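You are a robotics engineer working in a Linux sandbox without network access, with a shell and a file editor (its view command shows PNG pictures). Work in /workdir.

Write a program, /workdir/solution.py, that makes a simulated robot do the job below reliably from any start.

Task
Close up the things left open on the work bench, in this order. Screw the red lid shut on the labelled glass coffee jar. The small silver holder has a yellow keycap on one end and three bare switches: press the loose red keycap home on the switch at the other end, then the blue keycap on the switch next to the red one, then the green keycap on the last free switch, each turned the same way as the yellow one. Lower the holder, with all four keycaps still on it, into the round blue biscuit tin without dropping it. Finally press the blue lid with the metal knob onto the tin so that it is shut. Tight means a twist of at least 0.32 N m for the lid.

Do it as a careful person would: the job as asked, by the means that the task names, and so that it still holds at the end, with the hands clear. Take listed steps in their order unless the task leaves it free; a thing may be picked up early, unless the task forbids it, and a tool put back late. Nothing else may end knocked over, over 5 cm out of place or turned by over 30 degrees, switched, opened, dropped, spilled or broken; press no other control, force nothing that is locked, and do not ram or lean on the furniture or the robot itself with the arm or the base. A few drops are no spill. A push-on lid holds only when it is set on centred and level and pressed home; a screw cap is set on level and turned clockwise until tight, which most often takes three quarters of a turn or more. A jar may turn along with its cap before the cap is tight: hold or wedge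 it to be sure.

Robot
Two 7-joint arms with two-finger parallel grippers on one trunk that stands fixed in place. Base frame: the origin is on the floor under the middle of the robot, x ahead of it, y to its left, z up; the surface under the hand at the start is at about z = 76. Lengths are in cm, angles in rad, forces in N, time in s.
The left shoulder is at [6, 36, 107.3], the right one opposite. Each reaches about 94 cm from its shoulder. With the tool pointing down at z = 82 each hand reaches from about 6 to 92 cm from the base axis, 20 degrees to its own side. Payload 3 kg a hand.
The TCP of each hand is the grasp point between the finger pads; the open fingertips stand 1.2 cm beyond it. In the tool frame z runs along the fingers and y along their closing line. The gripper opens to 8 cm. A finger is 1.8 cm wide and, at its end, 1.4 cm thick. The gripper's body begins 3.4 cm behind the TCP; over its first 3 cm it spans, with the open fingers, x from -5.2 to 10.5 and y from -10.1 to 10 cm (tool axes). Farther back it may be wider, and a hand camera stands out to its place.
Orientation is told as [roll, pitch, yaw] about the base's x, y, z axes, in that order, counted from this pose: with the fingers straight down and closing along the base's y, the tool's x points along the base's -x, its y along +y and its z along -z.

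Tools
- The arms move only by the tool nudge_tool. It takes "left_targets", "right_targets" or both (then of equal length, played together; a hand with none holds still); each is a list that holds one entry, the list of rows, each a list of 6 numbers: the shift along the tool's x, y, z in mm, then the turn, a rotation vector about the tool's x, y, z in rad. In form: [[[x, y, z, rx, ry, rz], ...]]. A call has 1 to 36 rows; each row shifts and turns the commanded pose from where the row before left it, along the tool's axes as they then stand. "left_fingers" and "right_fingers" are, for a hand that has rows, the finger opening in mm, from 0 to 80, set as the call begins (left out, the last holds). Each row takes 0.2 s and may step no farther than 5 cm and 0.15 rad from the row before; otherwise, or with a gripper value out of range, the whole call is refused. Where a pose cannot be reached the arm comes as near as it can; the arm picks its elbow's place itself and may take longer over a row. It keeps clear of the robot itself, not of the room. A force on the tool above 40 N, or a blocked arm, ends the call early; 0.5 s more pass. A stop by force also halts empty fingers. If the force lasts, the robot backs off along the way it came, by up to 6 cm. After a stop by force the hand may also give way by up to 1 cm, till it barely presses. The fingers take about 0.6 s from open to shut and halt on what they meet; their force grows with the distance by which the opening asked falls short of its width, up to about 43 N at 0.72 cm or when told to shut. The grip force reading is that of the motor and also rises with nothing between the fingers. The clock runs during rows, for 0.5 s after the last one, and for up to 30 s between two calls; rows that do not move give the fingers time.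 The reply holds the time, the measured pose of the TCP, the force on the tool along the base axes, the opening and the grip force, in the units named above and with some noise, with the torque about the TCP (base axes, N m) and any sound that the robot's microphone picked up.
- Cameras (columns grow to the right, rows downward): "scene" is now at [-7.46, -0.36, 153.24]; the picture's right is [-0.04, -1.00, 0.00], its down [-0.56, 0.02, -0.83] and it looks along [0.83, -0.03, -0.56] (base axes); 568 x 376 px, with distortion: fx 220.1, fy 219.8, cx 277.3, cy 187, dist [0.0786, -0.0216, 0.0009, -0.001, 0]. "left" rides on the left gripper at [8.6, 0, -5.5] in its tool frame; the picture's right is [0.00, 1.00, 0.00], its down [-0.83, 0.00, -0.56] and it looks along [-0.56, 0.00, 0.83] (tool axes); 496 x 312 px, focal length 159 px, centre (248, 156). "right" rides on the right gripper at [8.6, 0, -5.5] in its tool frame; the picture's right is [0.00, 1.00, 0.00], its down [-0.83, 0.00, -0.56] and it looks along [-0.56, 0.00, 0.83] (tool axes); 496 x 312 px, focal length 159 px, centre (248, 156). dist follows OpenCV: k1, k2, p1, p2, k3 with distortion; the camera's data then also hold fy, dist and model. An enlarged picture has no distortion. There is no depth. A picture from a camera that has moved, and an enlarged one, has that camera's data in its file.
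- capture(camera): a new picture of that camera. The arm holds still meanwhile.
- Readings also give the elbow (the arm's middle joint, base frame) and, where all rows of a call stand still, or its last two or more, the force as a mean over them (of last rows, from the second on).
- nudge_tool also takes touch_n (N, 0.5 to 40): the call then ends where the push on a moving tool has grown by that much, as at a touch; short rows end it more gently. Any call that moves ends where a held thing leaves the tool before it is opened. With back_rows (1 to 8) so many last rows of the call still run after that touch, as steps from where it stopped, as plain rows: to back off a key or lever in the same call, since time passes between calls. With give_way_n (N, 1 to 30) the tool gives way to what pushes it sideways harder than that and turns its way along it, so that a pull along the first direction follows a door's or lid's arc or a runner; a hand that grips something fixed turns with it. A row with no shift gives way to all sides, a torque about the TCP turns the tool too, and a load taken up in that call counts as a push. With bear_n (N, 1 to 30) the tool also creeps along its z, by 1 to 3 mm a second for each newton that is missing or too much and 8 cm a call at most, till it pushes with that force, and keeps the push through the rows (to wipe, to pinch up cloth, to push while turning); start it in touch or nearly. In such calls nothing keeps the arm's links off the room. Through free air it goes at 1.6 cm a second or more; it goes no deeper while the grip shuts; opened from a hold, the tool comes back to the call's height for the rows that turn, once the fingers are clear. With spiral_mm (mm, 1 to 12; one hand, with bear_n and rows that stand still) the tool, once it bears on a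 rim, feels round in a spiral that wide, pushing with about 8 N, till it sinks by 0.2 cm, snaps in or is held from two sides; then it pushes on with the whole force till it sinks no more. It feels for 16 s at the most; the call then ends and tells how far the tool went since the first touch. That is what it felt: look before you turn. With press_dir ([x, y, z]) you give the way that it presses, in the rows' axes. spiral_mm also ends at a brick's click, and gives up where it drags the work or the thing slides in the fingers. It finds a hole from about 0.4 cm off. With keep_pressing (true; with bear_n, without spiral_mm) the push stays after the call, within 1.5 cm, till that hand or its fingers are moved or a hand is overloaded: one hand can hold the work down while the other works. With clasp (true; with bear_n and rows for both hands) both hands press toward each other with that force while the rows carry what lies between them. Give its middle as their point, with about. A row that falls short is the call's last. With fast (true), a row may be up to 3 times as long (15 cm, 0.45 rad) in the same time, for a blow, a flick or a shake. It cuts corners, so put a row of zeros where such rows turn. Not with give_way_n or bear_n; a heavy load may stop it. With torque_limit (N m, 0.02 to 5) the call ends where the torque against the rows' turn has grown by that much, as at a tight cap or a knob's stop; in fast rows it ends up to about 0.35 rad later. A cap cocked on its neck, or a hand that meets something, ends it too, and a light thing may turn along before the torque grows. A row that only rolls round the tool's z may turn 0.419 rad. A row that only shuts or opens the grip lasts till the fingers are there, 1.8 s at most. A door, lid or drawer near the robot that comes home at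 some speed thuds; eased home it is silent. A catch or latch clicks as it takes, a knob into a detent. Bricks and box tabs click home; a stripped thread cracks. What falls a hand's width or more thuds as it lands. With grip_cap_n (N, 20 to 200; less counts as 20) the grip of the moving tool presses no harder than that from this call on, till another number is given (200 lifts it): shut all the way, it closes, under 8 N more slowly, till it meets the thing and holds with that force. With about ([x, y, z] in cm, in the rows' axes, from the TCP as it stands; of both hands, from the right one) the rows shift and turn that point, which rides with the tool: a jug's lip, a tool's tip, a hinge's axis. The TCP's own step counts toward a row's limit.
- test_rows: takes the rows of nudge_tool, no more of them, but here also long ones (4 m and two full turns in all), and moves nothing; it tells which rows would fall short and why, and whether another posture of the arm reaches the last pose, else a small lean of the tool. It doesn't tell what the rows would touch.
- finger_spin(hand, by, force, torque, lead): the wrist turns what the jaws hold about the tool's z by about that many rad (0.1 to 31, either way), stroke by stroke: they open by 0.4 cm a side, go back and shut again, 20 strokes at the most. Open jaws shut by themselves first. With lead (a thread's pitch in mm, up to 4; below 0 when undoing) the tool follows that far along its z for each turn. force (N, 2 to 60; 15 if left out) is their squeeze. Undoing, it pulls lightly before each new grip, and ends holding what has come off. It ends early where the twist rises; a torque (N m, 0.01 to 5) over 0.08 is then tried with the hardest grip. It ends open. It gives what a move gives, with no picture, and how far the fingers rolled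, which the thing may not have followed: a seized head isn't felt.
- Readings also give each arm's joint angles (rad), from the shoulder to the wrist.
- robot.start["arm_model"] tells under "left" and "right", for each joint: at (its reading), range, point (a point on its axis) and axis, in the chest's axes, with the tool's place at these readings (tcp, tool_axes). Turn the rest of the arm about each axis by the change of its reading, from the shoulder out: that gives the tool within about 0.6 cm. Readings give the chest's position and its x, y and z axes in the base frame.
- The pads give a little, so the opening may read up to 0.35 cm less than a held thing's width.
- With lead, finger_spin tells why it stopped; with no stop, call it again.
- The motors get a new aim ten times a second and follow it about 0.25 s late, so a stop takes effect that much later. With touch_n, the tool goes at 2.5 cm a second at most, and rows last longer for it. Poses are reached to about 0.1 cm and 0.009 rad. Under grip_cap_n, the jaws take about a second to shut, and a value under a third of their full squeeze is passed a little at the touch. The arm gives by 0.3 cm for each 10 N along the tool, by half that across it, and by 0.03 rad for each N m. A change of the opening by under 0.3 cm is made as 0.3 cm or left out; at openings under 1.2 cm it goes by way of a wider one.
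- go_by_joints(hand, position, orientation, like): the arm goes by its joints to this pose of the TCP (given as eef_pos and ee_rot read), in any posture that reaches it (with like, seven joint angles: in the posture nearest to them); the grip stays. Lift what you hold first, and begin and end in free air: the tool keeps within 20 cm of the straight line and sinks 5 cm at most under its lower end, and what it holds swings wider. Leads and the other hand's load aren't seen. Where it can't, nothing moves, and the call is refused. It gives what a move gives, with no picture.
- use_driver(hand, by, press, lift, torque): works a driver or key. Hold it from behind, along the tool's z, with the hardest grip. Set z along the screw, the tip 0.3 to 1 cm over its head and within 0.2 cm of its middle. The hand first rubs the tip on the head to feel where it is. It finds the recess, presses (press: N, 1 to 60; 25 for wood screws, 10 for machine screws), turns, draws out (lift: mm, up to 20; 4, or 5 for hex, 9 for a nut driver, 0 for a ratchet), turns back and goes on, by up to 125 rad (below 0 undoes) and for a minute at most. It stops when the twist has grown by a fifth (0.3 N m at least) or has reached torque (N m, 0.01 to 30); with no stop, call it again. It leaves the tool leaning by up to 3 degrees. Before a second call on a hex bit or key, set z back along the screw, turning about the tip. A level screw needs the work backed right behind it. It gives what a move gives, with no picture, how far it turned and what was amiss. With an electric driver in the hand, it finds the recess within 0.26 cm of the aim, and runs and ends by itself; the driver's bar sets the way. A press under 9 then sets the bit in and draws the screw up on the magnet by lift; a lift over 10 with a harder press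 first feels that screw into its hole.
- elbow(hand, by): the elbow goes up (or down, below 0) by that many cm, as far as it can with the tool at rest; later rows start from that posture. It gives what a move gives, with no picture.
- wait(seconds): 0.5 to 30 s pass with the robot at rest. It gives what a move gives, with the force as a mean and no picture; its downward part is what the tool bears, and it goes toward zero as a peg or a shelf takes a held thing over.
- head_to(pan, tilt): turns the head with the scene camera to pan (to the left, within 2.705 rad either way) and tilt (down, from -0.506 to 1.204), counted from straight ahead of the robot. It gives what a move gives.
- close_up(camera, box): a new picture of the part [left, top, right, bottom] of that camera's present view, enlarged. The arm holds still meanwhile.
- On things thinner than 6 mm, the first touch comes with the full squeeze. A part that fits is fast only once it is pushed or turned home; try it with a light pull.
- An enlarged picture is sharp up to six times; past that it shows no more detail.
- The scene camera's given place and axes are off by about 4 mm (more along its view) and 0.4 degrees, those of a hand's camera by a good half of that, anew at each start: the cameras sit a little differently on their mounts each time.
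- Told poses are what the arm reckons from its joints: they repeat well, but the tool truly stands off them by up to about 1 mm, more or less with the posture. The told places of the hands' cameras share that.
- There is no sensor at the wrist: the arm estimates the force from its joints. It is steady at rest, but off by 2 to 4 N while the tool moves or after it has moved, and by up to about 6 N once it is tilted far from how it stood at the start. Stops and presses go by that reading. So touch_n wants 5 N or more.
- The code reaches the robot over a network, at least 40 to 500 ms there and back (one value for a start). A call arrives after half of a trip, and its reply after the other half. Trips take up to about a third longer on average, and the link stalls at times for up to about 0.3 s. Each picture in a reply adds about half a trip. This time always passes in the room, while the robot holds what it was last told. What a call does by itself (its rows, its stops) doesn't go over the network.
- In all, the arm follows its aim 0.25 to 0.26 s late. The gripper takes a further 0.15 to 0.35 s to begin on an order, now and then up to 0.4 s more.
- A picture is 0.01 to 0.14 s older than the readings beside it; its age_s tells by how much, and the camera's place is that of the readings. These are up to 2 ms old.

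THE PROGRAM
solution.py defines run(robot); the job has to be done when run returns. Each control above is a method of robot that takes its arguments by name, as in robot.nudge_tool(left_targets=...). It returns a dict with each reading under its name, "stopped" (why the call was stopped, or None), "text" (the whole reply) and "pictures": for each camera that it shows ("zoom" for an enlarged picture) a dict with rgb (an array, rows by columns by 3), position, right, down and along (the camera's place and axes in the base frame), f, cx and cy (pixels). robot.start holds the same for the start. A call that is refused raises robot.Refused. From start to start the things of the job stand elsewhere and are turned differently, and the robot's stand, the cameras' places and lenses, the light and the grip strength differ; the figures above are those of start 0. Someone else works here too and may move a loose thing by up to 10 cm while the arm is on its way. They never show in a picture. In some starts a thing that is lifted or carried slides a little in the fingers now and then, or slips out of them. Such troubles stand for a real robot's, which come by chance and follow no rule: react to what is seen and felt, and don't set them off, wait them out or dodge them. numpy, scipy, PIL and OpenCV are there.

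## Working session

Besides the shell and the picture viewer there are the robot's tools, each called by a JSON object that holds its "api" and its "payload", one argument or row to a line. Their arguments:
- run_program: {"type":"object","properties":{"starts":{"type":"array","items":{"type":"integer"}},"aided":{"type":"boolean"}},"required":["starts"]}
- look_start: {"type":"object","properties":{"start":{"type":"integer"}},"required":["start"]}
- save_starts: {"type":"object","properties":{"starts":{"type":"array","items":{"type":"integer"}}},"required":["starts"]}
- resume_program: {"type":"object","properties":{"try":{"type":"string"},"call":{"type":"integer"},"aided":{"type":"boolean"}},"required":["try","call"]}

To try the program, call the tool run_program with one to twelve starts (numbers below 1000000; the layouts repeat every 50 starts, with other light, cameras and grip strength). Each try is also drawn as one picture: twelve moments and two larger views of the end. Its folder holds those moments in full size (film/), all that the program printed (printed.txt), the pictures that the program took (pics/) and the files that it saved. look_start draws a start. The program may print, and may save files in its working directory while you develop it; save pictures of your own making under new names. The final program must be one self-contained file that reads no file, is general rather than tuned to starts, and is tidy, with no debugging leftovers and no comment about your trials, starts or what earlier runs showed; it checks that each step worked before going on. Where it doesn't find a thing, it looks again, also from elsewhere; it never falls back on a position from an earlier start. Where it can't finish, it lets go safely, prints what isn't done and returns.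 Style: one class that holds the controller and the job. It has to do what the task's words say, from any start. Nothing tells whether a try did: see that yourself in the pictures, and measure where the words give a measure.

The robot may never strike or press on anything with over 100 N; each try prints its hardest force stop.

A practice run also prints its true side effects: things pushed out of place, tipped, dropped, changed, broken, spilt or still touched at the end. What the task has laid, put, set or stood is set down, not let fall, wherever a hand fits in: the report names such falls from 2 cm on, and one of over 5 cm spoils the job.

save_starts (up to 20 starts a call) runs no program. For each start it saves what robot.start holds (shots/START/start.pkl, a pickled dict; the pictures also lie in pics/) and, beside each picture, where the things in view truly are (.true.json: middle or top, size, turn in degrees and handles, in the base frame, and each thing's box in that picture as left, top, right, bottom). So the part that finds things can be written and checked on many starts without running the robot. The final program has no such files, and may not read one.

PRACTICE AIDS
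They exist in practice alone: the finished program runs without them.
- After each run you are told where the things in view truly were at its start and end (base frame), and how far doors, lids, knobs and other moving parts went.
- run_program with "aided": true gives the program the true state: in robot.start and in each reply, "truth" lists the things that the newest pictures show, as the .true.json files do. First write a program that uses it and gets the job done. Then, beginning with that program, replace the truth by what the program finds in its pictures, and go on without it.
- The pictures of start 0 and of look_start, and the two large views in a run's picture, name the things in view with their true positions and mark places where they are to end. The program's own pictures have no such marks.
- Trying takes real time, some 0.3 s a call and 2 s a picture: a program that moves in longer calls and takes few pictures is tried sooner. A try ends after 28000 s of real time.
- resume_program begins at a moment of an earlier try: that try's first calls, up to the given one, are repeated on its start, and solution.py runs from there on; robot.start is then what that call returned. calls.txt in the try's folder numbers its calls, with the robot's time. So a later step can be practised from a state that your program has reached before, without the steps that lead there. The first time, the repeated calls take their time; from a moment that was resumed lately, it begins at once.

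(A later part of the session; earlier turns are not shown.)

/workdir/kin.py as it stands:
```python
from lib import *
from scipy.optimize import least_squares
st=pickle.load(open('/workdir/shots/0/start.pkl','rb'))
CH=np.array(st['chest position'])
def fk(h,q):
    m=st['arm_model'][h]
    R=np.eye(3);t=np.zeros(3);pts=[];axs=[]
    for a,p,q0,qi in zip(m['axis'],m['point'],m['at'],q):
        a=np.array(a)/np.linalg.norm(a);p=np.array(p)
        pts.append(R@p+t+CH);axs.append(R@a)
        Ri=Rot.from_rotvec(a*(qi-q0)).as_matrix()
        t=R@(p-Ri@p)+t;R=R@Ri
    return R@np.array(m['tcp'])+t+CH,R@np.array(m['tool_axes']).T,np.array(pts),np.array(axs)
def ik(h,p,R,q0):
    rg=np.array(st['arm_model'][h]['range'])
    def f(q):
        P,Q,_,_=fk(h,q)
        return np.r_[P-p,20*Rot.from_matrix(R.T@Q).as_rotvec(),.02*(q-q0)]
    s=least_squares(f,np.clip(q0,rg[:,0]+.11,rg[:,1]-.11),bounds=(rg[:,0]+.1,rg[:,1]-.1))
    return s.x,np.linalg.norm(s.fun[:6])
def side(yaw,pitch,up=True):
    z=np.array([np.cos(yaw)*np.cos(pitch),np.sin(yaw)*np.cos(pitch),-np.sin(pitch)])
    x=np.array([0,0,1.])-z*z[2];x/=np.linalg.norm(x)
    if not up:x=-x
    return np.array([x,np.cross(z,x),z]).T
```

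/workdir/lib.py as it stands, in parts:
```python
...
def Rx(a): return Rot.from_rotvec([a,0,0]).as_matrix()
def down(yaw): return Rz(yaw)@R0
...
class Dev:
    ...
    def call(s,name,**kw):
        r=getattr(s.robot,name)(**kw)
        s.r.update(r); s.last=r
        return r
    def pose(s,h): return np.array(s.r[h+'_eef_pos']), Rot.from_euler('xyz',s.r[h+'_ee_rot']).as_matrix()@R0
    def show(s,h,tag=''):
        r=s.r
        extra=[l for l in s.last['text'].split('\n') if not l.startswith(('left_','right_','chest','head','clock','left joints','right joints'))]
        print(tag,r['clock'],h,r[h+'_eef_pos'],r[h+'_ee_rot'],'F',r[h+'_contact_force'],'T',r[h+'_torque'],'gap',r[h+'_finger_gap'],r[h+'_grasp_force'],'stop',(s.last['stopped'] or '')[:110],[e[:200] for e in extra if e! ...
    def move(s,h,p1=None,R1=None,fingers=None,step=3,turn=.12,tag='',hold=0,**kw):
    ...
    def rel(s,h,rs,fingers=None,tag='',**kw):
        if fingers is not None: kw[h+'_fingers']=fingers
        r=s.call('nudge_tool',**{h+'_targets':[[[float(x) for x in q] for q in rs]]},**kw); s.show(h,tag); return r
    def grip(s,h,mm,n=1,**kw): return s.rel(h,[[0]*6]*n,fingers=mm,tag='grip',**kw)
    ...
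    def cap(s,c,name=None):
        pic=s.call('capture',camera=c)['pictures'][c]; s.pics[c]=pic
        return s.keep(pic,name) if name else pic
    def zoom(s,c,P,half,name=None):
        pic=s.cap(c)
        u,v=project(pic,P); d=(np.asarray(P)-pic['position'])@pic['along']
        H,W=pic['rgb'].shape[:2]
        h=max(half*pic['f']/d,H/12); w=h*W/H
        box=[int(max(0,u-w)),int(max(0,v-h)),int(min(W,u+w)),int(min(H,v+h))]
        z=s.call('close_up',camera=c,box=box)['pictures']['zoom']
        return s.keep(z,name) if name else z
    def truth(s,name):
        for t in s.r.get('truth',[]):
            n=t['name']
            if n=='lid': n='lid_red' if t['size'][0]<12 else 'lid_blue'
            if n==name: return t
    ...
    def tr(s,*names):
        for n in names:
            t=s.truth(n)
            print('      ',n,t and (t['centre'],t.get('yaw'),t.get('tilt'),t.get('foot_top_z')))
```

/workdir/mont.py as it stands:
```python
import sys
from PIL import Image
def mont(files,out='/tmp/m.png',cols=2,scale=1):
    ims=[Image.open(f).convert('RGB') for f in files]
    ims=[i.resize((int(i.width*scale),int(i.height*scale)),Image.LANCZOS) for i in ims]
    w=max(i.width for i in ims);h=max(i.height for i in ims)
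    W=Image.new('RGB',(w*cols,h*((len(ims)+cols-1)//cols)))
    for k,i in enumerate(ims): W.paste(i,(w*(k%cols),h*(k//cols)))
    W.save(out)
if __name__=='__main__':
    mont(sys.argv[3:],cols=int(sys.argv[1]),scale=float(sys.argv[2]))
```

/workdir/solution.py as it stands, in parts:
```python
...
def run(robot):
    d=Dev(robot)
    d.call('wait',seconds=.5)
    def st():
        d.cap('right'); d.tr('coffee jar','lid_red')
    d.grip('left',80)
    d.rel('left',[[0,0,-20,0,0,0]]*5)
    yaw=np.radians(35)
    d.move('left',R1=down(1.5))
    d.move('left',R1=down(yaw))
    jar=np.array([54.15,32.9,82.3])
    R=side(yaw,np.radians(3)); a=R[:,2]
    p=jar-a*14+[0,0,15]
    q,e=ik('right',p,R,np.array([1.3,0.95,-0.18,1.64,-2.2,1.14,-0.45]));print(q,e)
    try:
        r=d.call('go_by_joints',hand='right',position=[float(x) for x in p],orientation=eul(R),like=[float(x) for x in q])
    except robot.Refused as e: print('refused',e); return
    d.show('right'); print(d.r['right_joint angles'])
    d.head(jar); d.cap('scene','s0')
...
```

```bash
cd /workdir/runs/007_start0; head -34 printed.txt;  python3 /workdir/mont.py 2 1.2 s1.png s2.png r0.png r1.png
```

```text
grip 37.7 left [53.93, 33.09, 91.25] [-0.005, -0.002, 2.38] F [0.9, 1.6, -0.7] T [-0.13, 0.17, 0.0] gap 7.97 0.0 stop  []
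 39.3 left [53.92, 33.07, 101.26] [-0.007, -0.002, 2.383] F [-0.7, 0.1, 0.6] T [-0.16, -0.08, 0.06] gap 7.97 0.1 stop  []
 41.4 left [53.84, 32.88, 101.28] [0.0, 0.004, 1.677] F [0.4, -0.1, -0.3] T [0.15, 0.15, -0.09] gap 7.97 0.1 stop  ['left hand out of reach, approached as far as the arm can: row 7 (row 7: joint 2, 7 at its end (1 is at the shoulder); short by 0.2 cm and 0.07 rad)']
 42.1 left [53.82, 32.8, 101.3] [0.0, 0.002, 1.668] F [-0.2, -0.2, 0.1] T [0.05, 0.21, -0.08] gap 7.97 0.0 stop  ['left hand out of reach, approached as far as the arm can: row 1 (row 1: joint 2, 7 at its end (1 is at the shoulder); short by 0.1 cm and 0.122 rad)']
[ 1.303  0.459 -0.186  2.011 -2.464  0.909 -0.335] 1.89119152586818e-05
 46.3 right [42.73, 24.9, 98.01] [0.008, 1.519, -2.525] F [0.7, -2.8, 1.7] T [-0.17, 0.4, 0.06] gap 8.0 0.0 stop  []
[1.274, 0.457, -0.154, 2.012, -2.464, 0.916, -0.347]
 54.4 right [42.69, 24.84, 83.01] [-0.014, 1.519, -2.539] F [1.7, -4.2, 2.9] T [-0.05, 0.52, 0.38] gap 8.0 0.1 stop  []
[1.257, 0.792, -0.113, 1.906, -2.512, 1.103, -0.19]
 58.7 right [50.04, 30.01, 82.54] [0.002, 1.519, -2.535] F [-1.4, -4.5, 0.0] T [0.03, 0.23, 0.18] gap 8.0 0.1 stop  []
[1.166, 0.974, -0.12, 1.545, -2.525, 0.932, -0.258]
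       coffee jar ([54.1, 32.9, 84.1], 156.0, 0, [76.0, 92.3])
       lid_red ([54.1, 32.9, 91.4], -17.0, 0, [90.1, 92.7])
 61.2 right [53.34, 32.35, 82.32] [-0.007, 1.518, -2.536] F [-1.3, -2.2, 0.1] T [0.03, 0.07, 0.16] gap 8.0 0.1 stop  []
[1.119, 1.08, -0.119, 1.339, -2.532, 0.838, -0.297]
       coffee jar ([54.1, 32.9, 84.1], 156.0, 0, [76.0, 92.3])
       lid_red ([54.1, 32.9, 91.4], -17.0, 0, [90.1, 92.7])
grip 63.0 right [53.34, 32.35, 82.34] [-0.024, 1.52, -2.552] F [-1.4, -2.3, 0.3] T [0.05, 0.08, 0.13] gap 7.37 43.3 stop  []
       coffee jar ([54.1, 33.0, 84.1], 156.0, 0, [76.0, 92.3])
       lid_red ([54.1, 33.0, 91.4], -17.0, 0, [90.1, 92.7])
 65.9 left [53.84, 32.71, 96.79] [0.001, 0.002, 1.679] F [-0.1, 1.0, -0.2] T [-0.04, -0.11, 0.08] gap 7.97 0.0 stop  ['left hand out of reach, approached as far as the arm can: row 6 (row 6: joint 2, 7 at its end (1 is at the shoulder); short by 1.0 cm and 0.017 rad)']
[-1.328, 1.737, 1.866, 2.297, -1.497, 1.899, -3.648]
grip 67.6 left [53.83, 32.7, 96.79] [0.003, -0.004, 1.679] F [0.3, 0.7, -0.3] T [0.02, 0.02, 0.02] gap 0.0 33.3 stop  []
       coffee jar ([54.1, 32.9, 84.1], 156.0, 0, [76.0, 92.3])
       lid_red ([54.1, 32.9, 91.4], -17.0, 0, [90.1, 92.7])
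 69.1 left [53.64, 32.26, 96.85] [0.004, -0.003, 1.67] F [0.6, 1.2, -0.2] T [-0.15, 0.11, 0.07] gap 0.0 33.3 stop  []
 69.1 right [53.34, 32.35, 82.34] [-0.023, 1.52, -2.55] F [-1.2, -1.9, 0.1] T [0.13, 0.05, 0.08] gap 7.37 43.0 stop  []
       coffee jar ([54.1, 32.9, 84.1], 156.0, 0, [76.0, 92.3])
       lid_red ([54.1, 32.9, 91.4], -17.0, 0, [90.1, 92.7])
 70.5 left [53.35, 31.84, 96.94] [0.004, -0.019, 1.653] F [0.0, 1.3, -1.0] T [-0.06, 0.03, -0.09] gap 0.0 33.0 stop  []
 70.5 right [53.33, 32.35, 82.34] [-0.023, 1.52, -2.55] F [-1.5, -2.0, 0.1] T [0.11, 0.07, 0.17] gap 7.37 43.1 stop  []
       coffee jar ([54.1, 32.9, 84.1], 156.0, 0, [76.0, 92.3])
       lid_red ([54.1, 32.9, 91.4], -17.0, 0, [90.1, 92.7])
 72.0 left [53.17, 31.36, 97.04] [0.004, -0.019, 1.646] F [-0.3, 1.0, -1.7] T [-0.09, 0.04, -0.11] gap 0.0 33.5 stop  []
```

View /tmp/m.png

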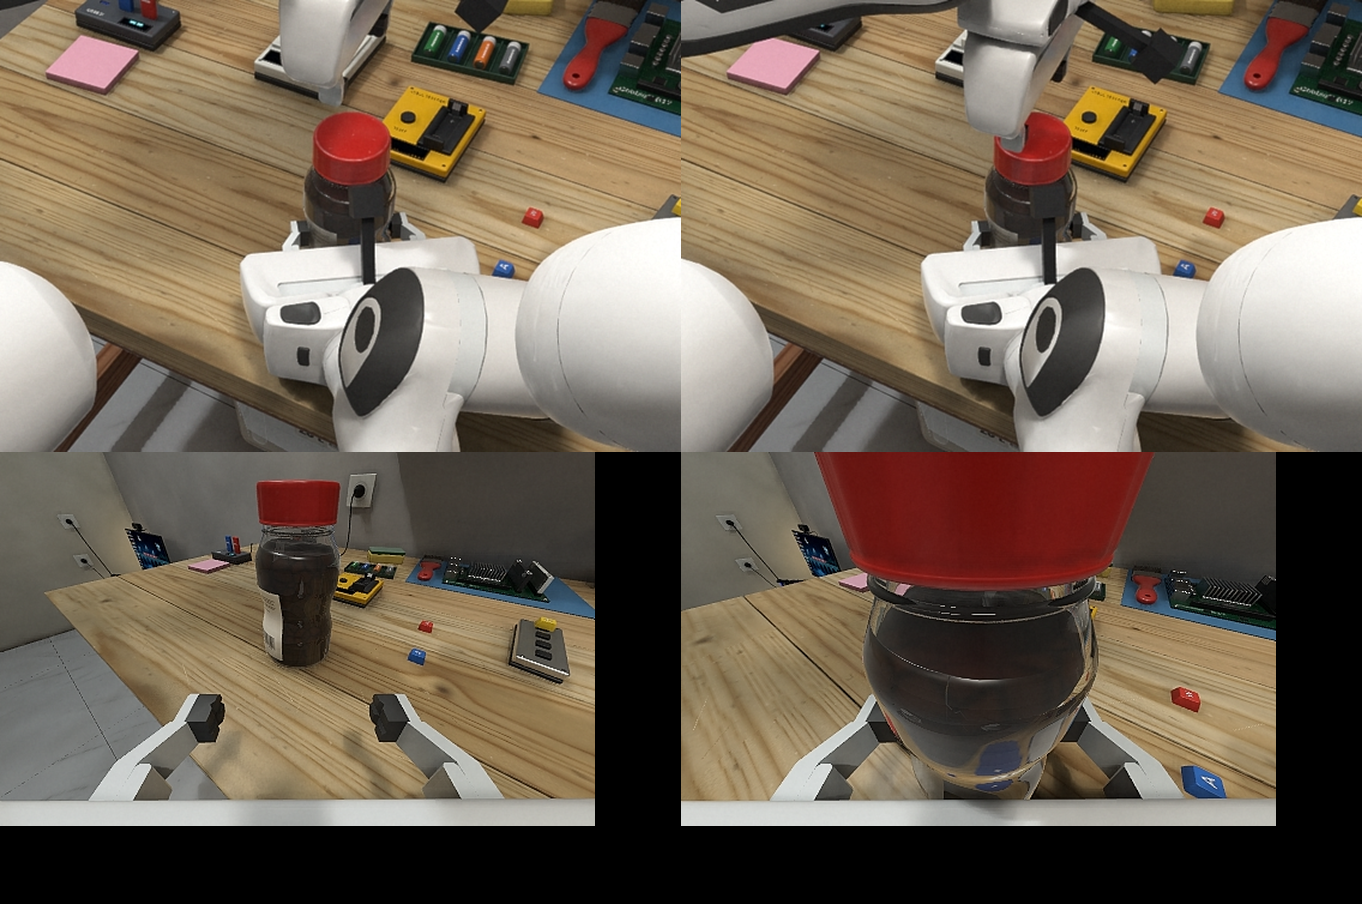

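```bash
cd /workdir; python3 - <<'E'
s=open('solution.py').read()
s=s.replace("""    d.move('left',R1=down(1.5))
    d.move('left',R1=down(yaw))
""","""    d.rel('left',[[0,0,0,0,0,-.4]]*11)
    d.move('left',R1=down(yaw))
""")
open('solution.py','w').write(s)
E
```

```text
(no output)
```

{"api": "resume_program", "payload": {
  "try": "005_start0",
  "call": 38,
  "aided": true
}}

```text
start 0: the program ran to its end; ended at 77 s after 34 calls; force stops 0; side effects: coffee jar is still touched; coffee jar/cap is still touched; picture: runs/008_start0/film.png
truly, at the start (base frame, cm): coffee jar middle [53.9, 33.1, 84.1], turned 173.0 degrees; keycap holder middle [71.3, 8.0, 77.0], turned -10.0 degrees; biscuit tin middle [70.0, -17.0, 80.2], turned -90.0 degrees; lid middle [49.0, 24.0, 77.3], turned -90.0 degrees; lid middle [50.5, -6.0, 77.7], turned -90.0 degrees; blue keycap middle [61.0, 20.0, 76.5], turned 0.0 degrees; spare direction pad middle [58.1, -47.1, 80.3], slid to -0.0 (shut 0.0, open 0.2); spare blue thumb stick middle [57.2, -49.0, 81.1], turned to 0.0 degrees (shut 0.0, open 22.0); green keycap middle [69.0, 0.0, 76.5], turned 0.0 degrees; spare back bumper middle [60.5, -48.0, 79.8], slid to -0.0 (shut 0.0, open 0.1); red keycap middle [69.0, 20.0, 76.5], turned 0.0 degrees; game controller middle [55.9, -52.0, 78.2], turned -90.0 degrees; spare orange thumb stick middle [57.2, -54.7, 81.1], turned to 0.0 degrees (shut 0.0, open 22.0); test button middle [75.0, 36.2, 78.1], slid to -0.0 (shut 0.0, open 0.2); cell tester middle [75.0, 34.0, 77.8], turned -90.0 degrees; yellow keycap middle [75.1, 7.3, 78.5], turned -10.0 degrees
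truly, at the end (base frame, cm): coffee jar middle [54.2, 32.9, 84.2], turned 153.0 degrees; keycap holder middle [71.3, 8.0, 77.0], turned -10.0 degrees; biscuit tin middle [70.0, -17.0, 80.2], turned -90.0 degrees; lid middle [54.2, 32.8, 91.4], turned -41.0 degrees; blue keycap middle [61.0, 20.0, 76.5], turned 0.0 degrees; red keycap middle [69.0, 20.0, 76.5], turned 0.0 degrees; cell tester middle [75.0, 34.0, 77.8], turned -90.0 degrees; test button middle [75.0, 36.2, 78.1], slid to -0.0 (shut 0.0, open 0.2); charger switch middle [77.0, 46.6, 78.9], turned to 10.0 degrees (shut 10.0, open -10.0); cell charger middle [82.0, 50.0, 78.1], turned -90.0 degrees; rechargeable cell middle [91.2, 33.9, 76.9], turned 7.0 degrees; cell tray middle [91.0, 35.5, 76.5], turned -83.0 degrees; rechargeable cell middle [91.6, 31.0, 76.9], turned 7.0 degrees; lid middle [50.5, -6.0, 77.7], turned -90.0 degrees; sticky notes middle [68.5, 72.0, 76.5], turned -85.0 degrees; red usb stick middle [77.0, 69.8, 80.0], turned -90.0 degrees
truly, parts that move: spare direction pad slides from 0 (shut) to 2 (open) mm: -0 at the start, -0 to -0 on the way, -0 at the end; spare blue thumb stick turns from 0 (shut) to 22 (open) degrees: 0 at the start, 0 to 0 on the way, 0 at the end; spare back bumper slides from 0 (shut) to 1 (open) mm: -0 at the start, -0 to -0 on the way, -0 at the end; spare orange thumb stick turns from 0 (shut) to 22 (open) degrees: 0 at the start, 0 to 0 on the way, 0 at the end; test button slides from 0 (shut) to 2 (open) mm: -0 at the start, -0 to -0 on the way, -0 at the end; charger switch turns from 10 (shut) to -10 (open) degrees: 10 at the start, 10 to 10 on the way, 10 at the end
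76.0, 92.3])
       lid_red ([54.1, 32.9, 91.4], -17.0, 0, [90.1, 92.7])
 67.8 left [54.23, 32.89, 92.15] [0.0, 0.002, 0.599] F [0.6, 0.8, -0.3] T [0.02, 0.15, 0.19] gap 7.97 0.0 stop  []
[-2.288, -0.068, 2.356, 2.443, 0.082, 0.653, 0.604]
grip 69.7 left [54.19, 32.98, 92.17] [-0.002, 0.003, 0.599] F [-1.3, 4.1, 1.7] T [0.3, 0.22, 0.19] gap 6.38 43.0 stop  []
       coffee jar ([54.2, 32.9, 84.2], 156.0, 0, [76.0, 92.3])
       lid_red ([54.2, 32.9, 91.4], -17.0, 0, [90.1, 92.7])
 71.1 left [54.22, 32.96, 92.17] [0.002, 0.002, 0.513] F [-1.5, 2.6, -0.1] T [0.14, 0.0, 0.34] gap 6.38 42.9 stop  []
 71.1 right [53.41, 32.3, 82.4] [0.049, 1.519, -2.496] F [0.8, -4.2, 1.6] T [0.1, 0.35, -0.07] gap 7.37 42.6 stop  []
       coffee jar ([54.2, 32.9, 84.2], 156.0, 0, [76.0, 92.3])
       lid_red ([54.2, 32.8, 91.4], -22.0, 0, [90.1, 92.7])
 72.8 left [54.22, 32.94, 92.16] [0.002, 0.004, 0.415] F [-1.7, 2.9, -0.7] T [-0.02, 0.25, 0.4] gap 6.38 42.8 stop  []
 72.8 right [53.41, 32.29, 82.4] [0.047, 1.519, -2.498] F [1.3, -4.7, 1.5] T [-0.02, 0.24, -0.09] gap 7.37 43.0 stop  []
       coffee jar ([54.2, 32.9, 84.2], 156.0, 0, [76.0, 92.3])
       lid_red ([54.2, 32.8, 91.4], -28.0, 0, [90.1, 92.7])
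 74.3 left [54.22, 32.95, 92.15] [0.0, 0.003, 0.325] F [-2.4, 2.4, 0.2] T [0.14, 0.11, 0.53] gap 6.38 42.8 stop  []
 74.3 right [53.41, 32.3, 82.4] [0.068, 1.517, -2.48] F [0.7, -3.0, 1.7] T [-0.09, 0.28, -0.39] gap 7.37 42.1 stop  []
       coffee jar ([54.2, 32.9, 84.2], 155.0, 0, [76.0, 92.3])
       lid_red ([54.2, 32.9, 91.4], -33.0, 0, [90.1, 92.7])
 75.7 left [54.22, 32.93, 92.15] [0.0, 0.003, 0.223] F [-1.8, 3.2, 0.6] T [-0.03, 0.1, 0.48] gap 6.38 42.3 stop  []
 75.7 right [53.4, 32.29, 82.4] [0.063, 1.518, -2.487] F [1.9, -2.5, 2.0] T [0.06, 0.26, -0.4] gap 7.37 42.5 stop  []
       coffee jar ([54.2, 32.9, 84.2], 155.0, 0, [76.0, 92.3])
       lid_red ([54.2, 32.8, 91.4], -39.0, 0, [90.0, 92.7])
 77.1 left [54.23, 32.91, 92.15] [0.0, 0.005, 0.182] F [-0.8, 4.2, 1.3] T [-0.08, 0.16, 0.05] gap 6.38 42.6 stop stopped in row 4 (left hand): the torque grew by the amount asked; the commanded pose is now the measured one []
 77.1 right [53.36, 32.29, 82.41] [-0.026, 1.52, -2.597] F [-0.3, -5.2, 1.8] T [0.3, 0.33, 0.24] gap 7.37 42.3 stop stopped in row 4 (left hand): the torque grew by the amount asked; the commanded pose is now the measured one []
       coffee jar ([54.2, 32.9, 84.2], 153.0, 0, [76.0, 92.3])
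       lid_red ([54.2, 32.8, 91.4], -41.0, 0, [90.0, 92.7])
```

```bash
cd /workdir; cat > solution.py <<'E'
import sys; sys.path.insert(0,'/workdir')
from kin import *
def run(robot):
    d=Dev(robot)
    H=np.array([71.3,8,77.]); a=np.radians(-10)
    d.move('right',[55,-35,106],down(0))
    # side view of holder
    d.move('left',[71.3+.9,8+5,88],down(a-np.pi/2))
    d.move('left',[71.3+.9,8+5,81.5],down(a-np.pi/2),touch_n=10)
    d.zoom('left',H,3,'h0')
    d.zoom('left',H+[-3.84,.68,.5],1,'h1')
    d.zoom('left',H+[3.84,-.68,1],1,'h2')
    d.move('left',[71.3+.9,8+5,90],down(a-np.pi/2))
    d.move('left',[69,20,90],down(0),fingers=35)
    d.move('left',[69,20,80],down(0))
    d.zoom('left',[69,20,76.5],2,'k0')
    d.move('left',[69,20,77.45],down(0),step=.5,touch_n=8)
    d.grip('left',0,grip_cap_n=20)
    d.zoom('left',[69,20,76.5],2,'k1'); d.tr('red keycap')
    d.move('left',[69,20,86],down(0))
    d.zoom('left',[69,20,85],2,'k2'); d.tr('red keycap')
    d.move('left',[55,12,115],down(0))
    d.move('right',[55,-5,108],Rx(np.radians(80))@down(np.pi/2))
    d.zoom('right',[55,12,114],1.5,'k3')
    d.move('right',[55,-30,106],down(0))
    d.move('right',[70,-17,95],down(0))
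    d.cap('right','t0')
    d.move('right',[70,-17,84],down(0))
    d.move('right',[70,-17,78],down(0),step=.3,touch_n=6)
    d.cap('right','t1'); d.tr('biscuit tin')
    d.move('right',[70,-17,95],down(0))
    d.move('right',[50.5,-6,90],down(0))
    d.move('right',[50.5,-6,83],down(0))
    d.zoom('right',[50.5,-6,78.5],2,'l0')
E
```

```text
(no output)
```

{"api": "run_program", "payload": {
  "starts": [0],
  "aided": true
}}

```text
start 0: the program ran to its end; ended at 44 s after 36 calls; force stops 0; side effects: none; picture: runs/009_start0/film.png
truly, at the start (base frame, cm): coffee jar middle [53.9, 33.1, 84.1], turned 173.0 degrees; keycap holder middle [71.3, 8.0, 77.0], turned -10.0 degrees; biscuit tin middle [70.0, -17.0, 80.2], turned -90.0 degrees; lid middle [49.0, 24.0, 77.3], turned -90.0 degrees; lid middle [50.5, -6.0, 77.7], turned -90.0 degrees; blue keycap middle [61.0, 20.0, 76.5], turned 0.0 degrees; spare direction pad middle [58.1, -47.1, 80.3], slid to -0.0 (shut 0.0, open 0.2); spare blue thumb stick middle [57.2, -49.0, 81.1], turned to 0.0 degrees (shut 0.0, open 22.0); green keycap middle [69.0, 0.0, 76.5], turned 0.0 degrees; spare back bumper middle [60.5, -48.0, 79.8], slid to -0.0 (shut 0.0, open 0.1); red keycap middle [69.0, 20.0, 76.5], turned 0.0 degrees; game controller middle [55.9, -52.0, 78.2], turned -90.0 degrees; spare orange thumb stick middle [57.2, -54.7, 81.1], turned to 0.0 degrees (shut 0.0, open 22.0); test button middle [75.0, 36.2, 78.1], slid to -0.0 (shut 0.0, open 0.2); cell tester middle [75.0, 34.0, 77.8], turned -90.0 degrees; yellow keycap middle [75.1, 7.3, 78.5], turned -10.0 degrees
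truly, at the end (base frame, cm): coffee jar middle [53.9, 33.1, 84.1], turned 173.0 degrees; keycap holder middle [71.3, 8.0, 77.0], turned -10.0 degrees; biscuit tin middle [70.0, -17.0, 80.2], turned -90.0 degrees; lid middle [50.5, -6.0, 77.7], turned -90.0 degrees; green keycap middle [69.0, 0.0, 76.5], turned 0.0 degrees; yellow keycap middle [75.1, 7.3, 78.5], turned -10.0 degrees; blue keycap middle [61.0, 20.0, 76.5], turned 0.0 degrees; lid middle [49.0, 24.0, 77.3], turned -90.0 degrees; red keycap middle [69.0, 19.9, 76.5], turned 0.0 degrees; power bank box middle [92.8, 9.4, 136.5], turned -69.0 degrees; controller dock middle [89.0, -26.0, 78.1], turned -90.0 degrees; ramekin middle [94.0, -10.5, 78.3], turned -90.0 degrees
truly, parts that move: spare direction pad slides from 0 (shut) to 2 (open) mm: -0 at the start, -0 to -0 on the way, -0 at the end; spare blue thumb stick turns from 0 (shut) to 22 (open) degrees: 0 at the start, 0 to 0 on the way, 0 at the end; spare back bumper slides from 0 (shut) to 1 (open) mm: -0 at the start, -0 to -0 on the way, -0 at the end; spare orange thumb stick turns from 0 (shut) to 22 (open) degrees: 0 at the start, 0 to 0 on the way, 0 at the end; test button slides from 0 (shut) to 2 (open) mm: -0 at the start, -0 to -0 on the way, -0 at the end; spare next bumper slides from 0 (shut) to 1 (open) mm: -0 at the start, -0 to -0 on the way, -0 at the end; kitchen scale tare button slides from 0 (shut) to 2 (open) mm: -0 at the start, -0 to -0 on the way, -0 at the end; charger switch turns from 10 (shut) to -10 (open) degrees: 10 at the start, 10 to 10 on the way, 10 at the end
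2] [0.002, 0.0, 0.0] F [1.6, -1.2, 0.0] T [0.08, 0.29, 0.01] gap 8.0 0.1 stop  []
 5.1 left [72.12, 13.04, 87.97] [-0.002, 0.004, -1.752] F [0.0, 0.5, -0.8] T [-0.07, -0.04, 0.0] gap 8.0 0.1 stop  []
 8.3 left [72.21, 12.95, 81.56] [0.002, -0.002, -1.742] F [0.1, 1.3, 1.2] T [-0.25, 0.05, -0.24] gap 8.0 0.0 stop  []
 10.2 left [72.19, 12.98, 89.91] [0.002, -0.002, -1.742] F [0.4, 0.5, -1.0] T [-0.16, 0.06, -0.09] gap 8.0 0.1 stop  []
 13.7 left [69.01, 19.98, 90.13] [-0.004, 0.0, -0.002] F [-0.5, -0.4, -0.7] T [0.09, -0.09, 0.14] gap 3.54 0.2 stop  []
 15.1 left [69.04, 20.07, 80.05] [0.005, 0.004, 0.004] F [-0.5, 0.2, 0.5] T [0.14, 0.17, 0.18] gap 3.54 0.0 stop  []
 17.1 left [68.99, 19.96, 77.47] [0.0, -0.002, -0.004] F [0.2, -0.2, 0.5] T [0.0, 0.24, -0.17] gap 3.54 0.1 stop  []
grip 19.0 left [69.11, 19.98, 77.89] [-0.002, -0.003, -0.004] F [0.2, 1.0, 6.9] T [0.05, 0.06, -0.19] gap 1.39 20.1 stop  []
       red keycap ([69.0, 19.9, 76.5], 0.0, 0, [76.0, 76.9])
 20.3 left [68.86, 19.97, 82.13] [-0.002, -0.002, -0.004] F [0.4, 0.3, -0.2] T [0.06, 0.09, -0.14] gap 0.2 0.1 stop stopped in row 2 (left hand): the held thing left the tool; the commanded pose is now the measured one []
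       red keycap ([69.0, 19.9, 76.5], 0.0, 0, [76.0, 76.9])
 23.7 left [55.02, 11.98, 115.0] [-0.002, -0.003, -0.002] F [1.2, 0.4, -0.1] T [-0.08, 0.3, -0.17] gap 0.0 33.0 stop  []
 27.6 right [54.95, -5.0, 108.01] [0.011, -1.4, 1.562] F [1.2, -2.1, 2.1] T [-0.07, 0.08, 0.26] gap 8.0 0.0 stop  []
 31.8 right [54.95, -30.1, 106.1] [-0.004, -0.002, 0.0] F [-0.1, -3.1, 0.7] T [0.23, 0.12, 0.11] gap 8.0 0.0 stop  []
 34.2 right [70.15, -16.93, 95.01] [0.002, 0.0, -0.002] F [-0.2, -1.6, -0.9] T [0.05, 0.05, 0.04] gap 8.0 0.1 stop  []
 35.6 right [70.0, -17.07, 83.96] [0.002, 0.0, -0.002] F [0.0, -0.9, 1.5] T [0.1, 0.2, -0.05] gap 8.0 0.0 stop  []
 38.7 right [70.01, -17.08, 80.97] [-0.002, -0.003, -0.004] F [0.4, -2.0, 0.3] T [0.22, 0.17, 0.14] gap 8.0 0.0 stop stopped in row 13 (right hand): the force on the tool changed by as much as was asked; the commanded pose now  []
       biscuit tin ([70.0, -17.0, 80.2], -90.0, 0, [76.0, 84.5])
 40.4 right [69.94, -16.99, 94.97] [-0.002, -0.001, 0.005] F [0.2, -1.4, -1.5] T [0.05, 0.19, 0.05] gap 8.0 0.1 stop  []
 42.5 right [50.5, -5.97, 90.1] [-0.002, 0.0, 0.003] F [-0.3, -1.9, 0.9] T [0.3, 0.11, -0.03] gap 8.0 0.0 stop  []
 43.8 right [50.45, -6.04, 82.92] [-0.002, 0.006, 0.0] F [-0.1, -2.1, 0.2] T [0.36, 0.19, 0.07] gap 8.0 0.1 stop  []
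```

```bash
cd /workdir/runs/009_start0; python3 /workdir/mont.py 3 1.05 h0.png h1.png h2.png k0.png k1.png k2.png t0.png t1.png l0.png
```

```text
(no output)
```

View /tmp/m.png

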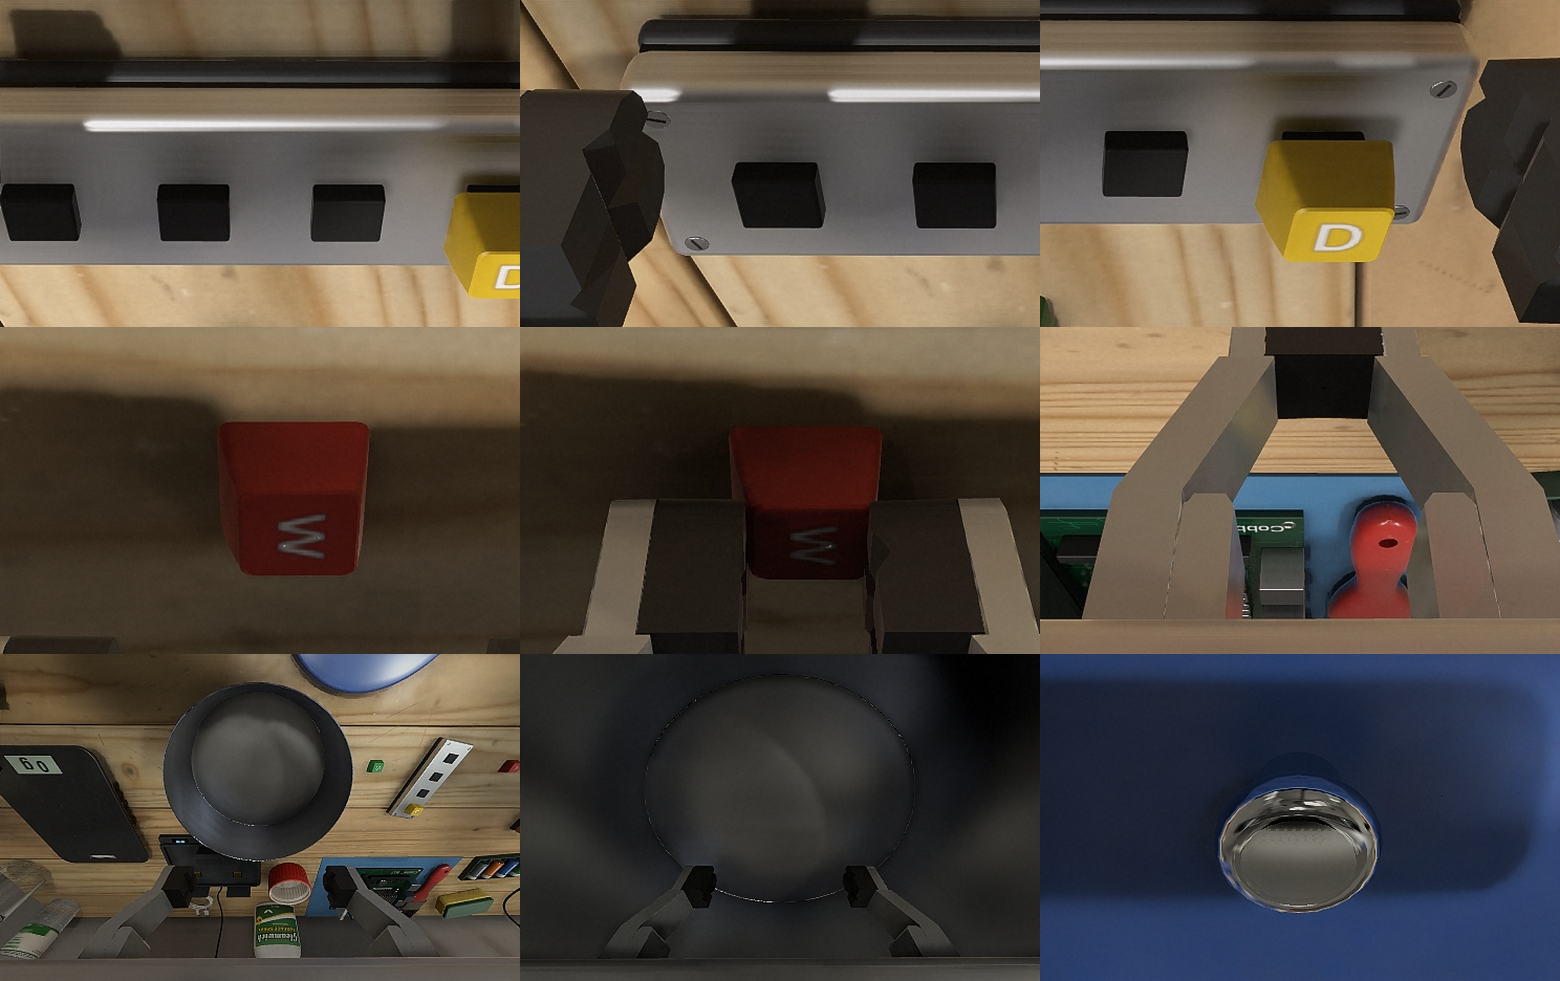

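```bash
cd /workdir; cat > solution.py <<'E'
import sys; sys.path.insert(0,'/workdir')
from kin import *
def run(robot):
    d=Dev(robot)
    d.move('right',[55,-35,106],down(0))
    d.move('left',[69,20,92],down(0),fingers=30)
    k=0
    for yaw,dz,op in [(0,0.0,15),(0,0.0,12),(0,.2,14),(-np.pi/2,0,15),(-np.pi/2,0.2,14),(-np.pi/2,0,10)]:
        print('=====',yaw,dz,op)
        d.move('left',[69,20,92],down(yaw),fingers=30)
        d.cap('left'); c=np.array(d.truth('red keycap')['centre']); d.tr('red keycap')
        d.move('left',[*c[:2],78.5],down(yaw))
        d.move('left',[*c[:2],76.5],down(yaw),step=.2,touch_n=5)
        if dz: d.rel('left',[[0,0,-dz*10,0,0,0]])
        d.grip('left',op)
        d.rel('left',[[0,0,-10,0,0,0]]*1)
        p,R=d.pose('left')
        d.zoom('left',p-[0,0,1],1.5,f'k{k}'); d.tr('red keycap')
        d.call('wait',seconds=10); d.show('left')
        d.zoom('left',p-[0,0,1],1.5,f'k{k}b'); d.tr('red keycap'); k+=1
        d.rel('left',[[0,0,9,0,0,0]]*1)
        d.grip('left',30)
E
cat > last.sh <<'E'
d=$(ls -d /workdir/runs/* | tail -1); echo $d
E
```

```text
(no output)
```

{"api": "run_program", "payload": {
  "starts": [1],
  "aided": true
}}

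```text
start 1: the program ran to its end; ended at 140 s after 82 calls; force stops 1, the hardest at 40 N; side effects: none; picture: runs/010_start1/film.png
truly, at the start (base frame, cm): coffee jar middle [54.3, 52.3, 84.1], turned -140.0 degrees; keycap holder middle [68.3, 6.3, 77.0], turned -161.0 degrees; biscuit tin middle [70.0, -17.0, 80.2], turned -90.0 degrees; lid middle [49.0, 24.0, 77.3], turned -90.0 degrees; blue keycap middle [61.0, 20.0, 76.5], turned 0.0 degrees; lid middle [50.5, -6.0, 77.7], turned -90.0 degrees; red keycap middle [69.0, 20.0, 76.5], turned 0.0 degrees; cell tester middle [75.0, 34.0, 77.8], turned -90.0 degrees; yellow keycap middle [64.6, 5.0, 78.5], turned -161.0 degrees; green keycap middle [69.0, 0.0, 76.5], turned 0.0 degrees; charger switch middle [77.0, 46.6, 78.9], turned to 10.0 degrees (shut 10.0, open -10.0); spare direction pad middle [58.1, -47.1, 80.3], slid to -0.0 (shut 0.0, open 0.2); spare blue thumb stick middle [57.2, -49.0, 81.1], turned to 0.0 degrees (shut 0.0, open 22.0)
truly, at the end (base frame, cm): coffee jar middle [54.3, 52.3, 84.1], turned -140.0 degrees; keycap holder middle [68.3, 6.3, 77.0], turned -161.0 degrees; biscuit tin middle [70.0, -17.0, 80.2], turned -90.0 degrees; red keycap middle [70.3, 20.4, 76.5], turned 2.0 degrees; blue keycap middle [61.0, 20.0, 76.5], turned 0.0 degrees; cell tester middle [75.0, 34.0, 77.8], turned -90.0 degrees; yellow keycap middle [64.6, 5.0, 78.5], turned -161.0 degrees; green keycap middle [69.0, 0.0, 76.5], turned 0.0 degrees; lid middle [49.0, 24.0, 77.3], turned -90.0 degrees; rechargeable cell middle [91.6, 31.0, 76.9], turned 7.0 degrees; rechargeable cell middle [91.2, 33.9, 76.9], turned 7.0 degrees; cell tray middle [91.0, 35.5, 76.5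], turned -83.0 degrees; rechargeable cell middle [90.9, 36.8, 76.9], turned 7.0 degrees; spare direction pad middle [58.1, -47.1, 80.3], slid to -0.0 (shut 0.0, open 0.2); spare blue thumb stick middle [57.2, -49.0, 81.1], turned to 0.0 degrees (shut 0.0, open 22.0); spare back bumper middle [60.5, -48.0, 79.8], slid to -0.0 (shut 0.0, open 0.1)
truly, parts that move: charger switch turns from 10 (shut) to -10 (open) degrees: 10 at the start, 10 to 10 on the way, 10 at the end; spare direction pad slides from 0 (shut) to 2 (open) mm: -0 at the start, -0 to -0 on the way, -0 at the end; spare blue thumb stick turns from 0 (shut) to 22 (open) degrees: 0 at the start, 0 to 0 on the way, 0 at the end; spare orange thumb stick turns from 0 (shut) to 22 (open) degrees: 0 at the start, 0 to 0 on the way, 0 at the end; kitchen scale tare button slides from 0 (shut) to 2 (open) mm: -0 at the start, -0 to -0 on the way, -0 at the end; test button slides from 0 (shut) to 2 (open) mm: -0 at the start, -0 to -0 on the way, -0 at the end; tester bay spring slides from 0 (shut) to 3 (open) mm: -0 at the start, -0 to -0 on the way, -0 at the end; spare back bumper slides from 0 (shut) to 1 (open) mm: -0 at the start, -0 to -0 on the way, -0 at the end
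, the hardest at 40 N']
 104.1 left [69.13, 20.52, 78.32] [-0.003, -0.002, -1.571] F [0.5, -1.5, -1.3] T [0.25, -0.06, 0.15] gap 1.38 0.0 stop stopped in row 1 (left hand): the held thing left the tool; the commanded pose is now the measured one ['stops so far: 1, the hardest at 40 N']
       red keycap ([69.2, 20.5, 76.5], 0.0, 0, [76.0, 76.9])
 115.2 left [69.15, 20.52, 78.34] [-0.003, -0.002, -1.572] F [0.5, -1.7, -1.3] T [0.27, -0.06, 0.15] gap 1.38 0.1 stop  ['stops so far: 1, the hardest at 40 N']
       red keycap ([69.2, 20.5, 76.5], 0.0, 0, [76.0, 76.9])
 116.6 left [69.35, 20.51, 78.05] [0.004, -0.001, -1.571] F [-0.4, -1.6, 9.1] T [0.06, 0.13, 0.19] gap 1.38 0.2 stop  ['stops so far: 1, the hardest at 40 N']
grip 118.3 left [69.31, 20.49, 77.98] [0.005, 0.0, -1.571] F [1.0, -2.0, -0.6] T [0.06, 0.13, 0.15] gap 2.99 0.0 stop  ['stops so far: 1, the hardest at 40 N']
===== -1.5707963267948966 0 10
 120.0 left [68.93, 20.09, 91.4] [-0.005, -0.002, -1.57] F [1.2, -1.2, -1.0] T [-0.1, 0.3, 0.4] gap 2.99 0.1 stop  ['stops so far: 1, the hardest at 40 N']
       red keycap ([70.1, 20.5, 76.5], 1.0, 0, [76.0, 76.9])
 121.8 left [70.05, 20.46, 78.49] [-0.005, -0.002, -1.57] F [0.4, -2.5, -1.3] T [0.23, 0.17, 0.11] gap 2.99 0.1 stop  ['stops so far: 1, the hardest at 40 N']
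 124.3 left [70.14, 20.49, 77.15] [-0.001, -0.002, -1.571] F [0.8, -1.0, 1.2] T [-0.26, 0.38, 0.38] gap 2.99 0.1 stop stopped in row 9 (left hand): the force on the tool changed by as much as was asked; the commanded pose now li ['stops so far: 1, the hardest at 40 N']
grip 125.6 left [70.13, 20.5, 77.15] [-0.001, -0.002, -1.571] F [1.3, -1.0, -1.0] T [-0.23, 0.33, 0.36] gap 1.63 22.8 stop  ['stops so far: 1, the hardest at 40 N']
 126.4 left [70.1, 20.49, 78.15] [-0.003, -0.002, -1.571] F [0.9, -2.5, -0.5] T [0.18, 0.26, 0.17] gap 1.63 22.3 stop  ['stops so far: 1, the hardest at 40 N']
       red keycap ([70.3, 20.4, 77.7], 1.0, 15, [77.0, 78.4])
 137.5 left [70.12, 20.49, 78.16] [-0.001, -0.002, -1.571] F [0.7, -2.4, -0.9] T [0.16, 0.25, 0.19] gap 1.63 23.0 stop  ['stops so far: 1, the hardest at 40 N']
       red keycap ([70.3, 20.4, 77.7], 0.0, 15, [77.0, 78.4])
 138.8 left [70.16, 20.49, 77.23] [-0.001, -0.002, -1.571] F [1.8, -2.5, -1.1] T [0.06, 0.16, 0.21] gap 1.63 22.9 stop  ['stops so far: 1, the hardest at 40 N']
grip 139.9 left [70.16, 20.48, 77.23] [-0.001, -0.002, -1.571] F [1.9, -2.5, -1.1] T [0.06, 0.17, 0.2] gap 3.04 0.1 stop  ['stops so far: 1, the hardest at 40 N']
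```

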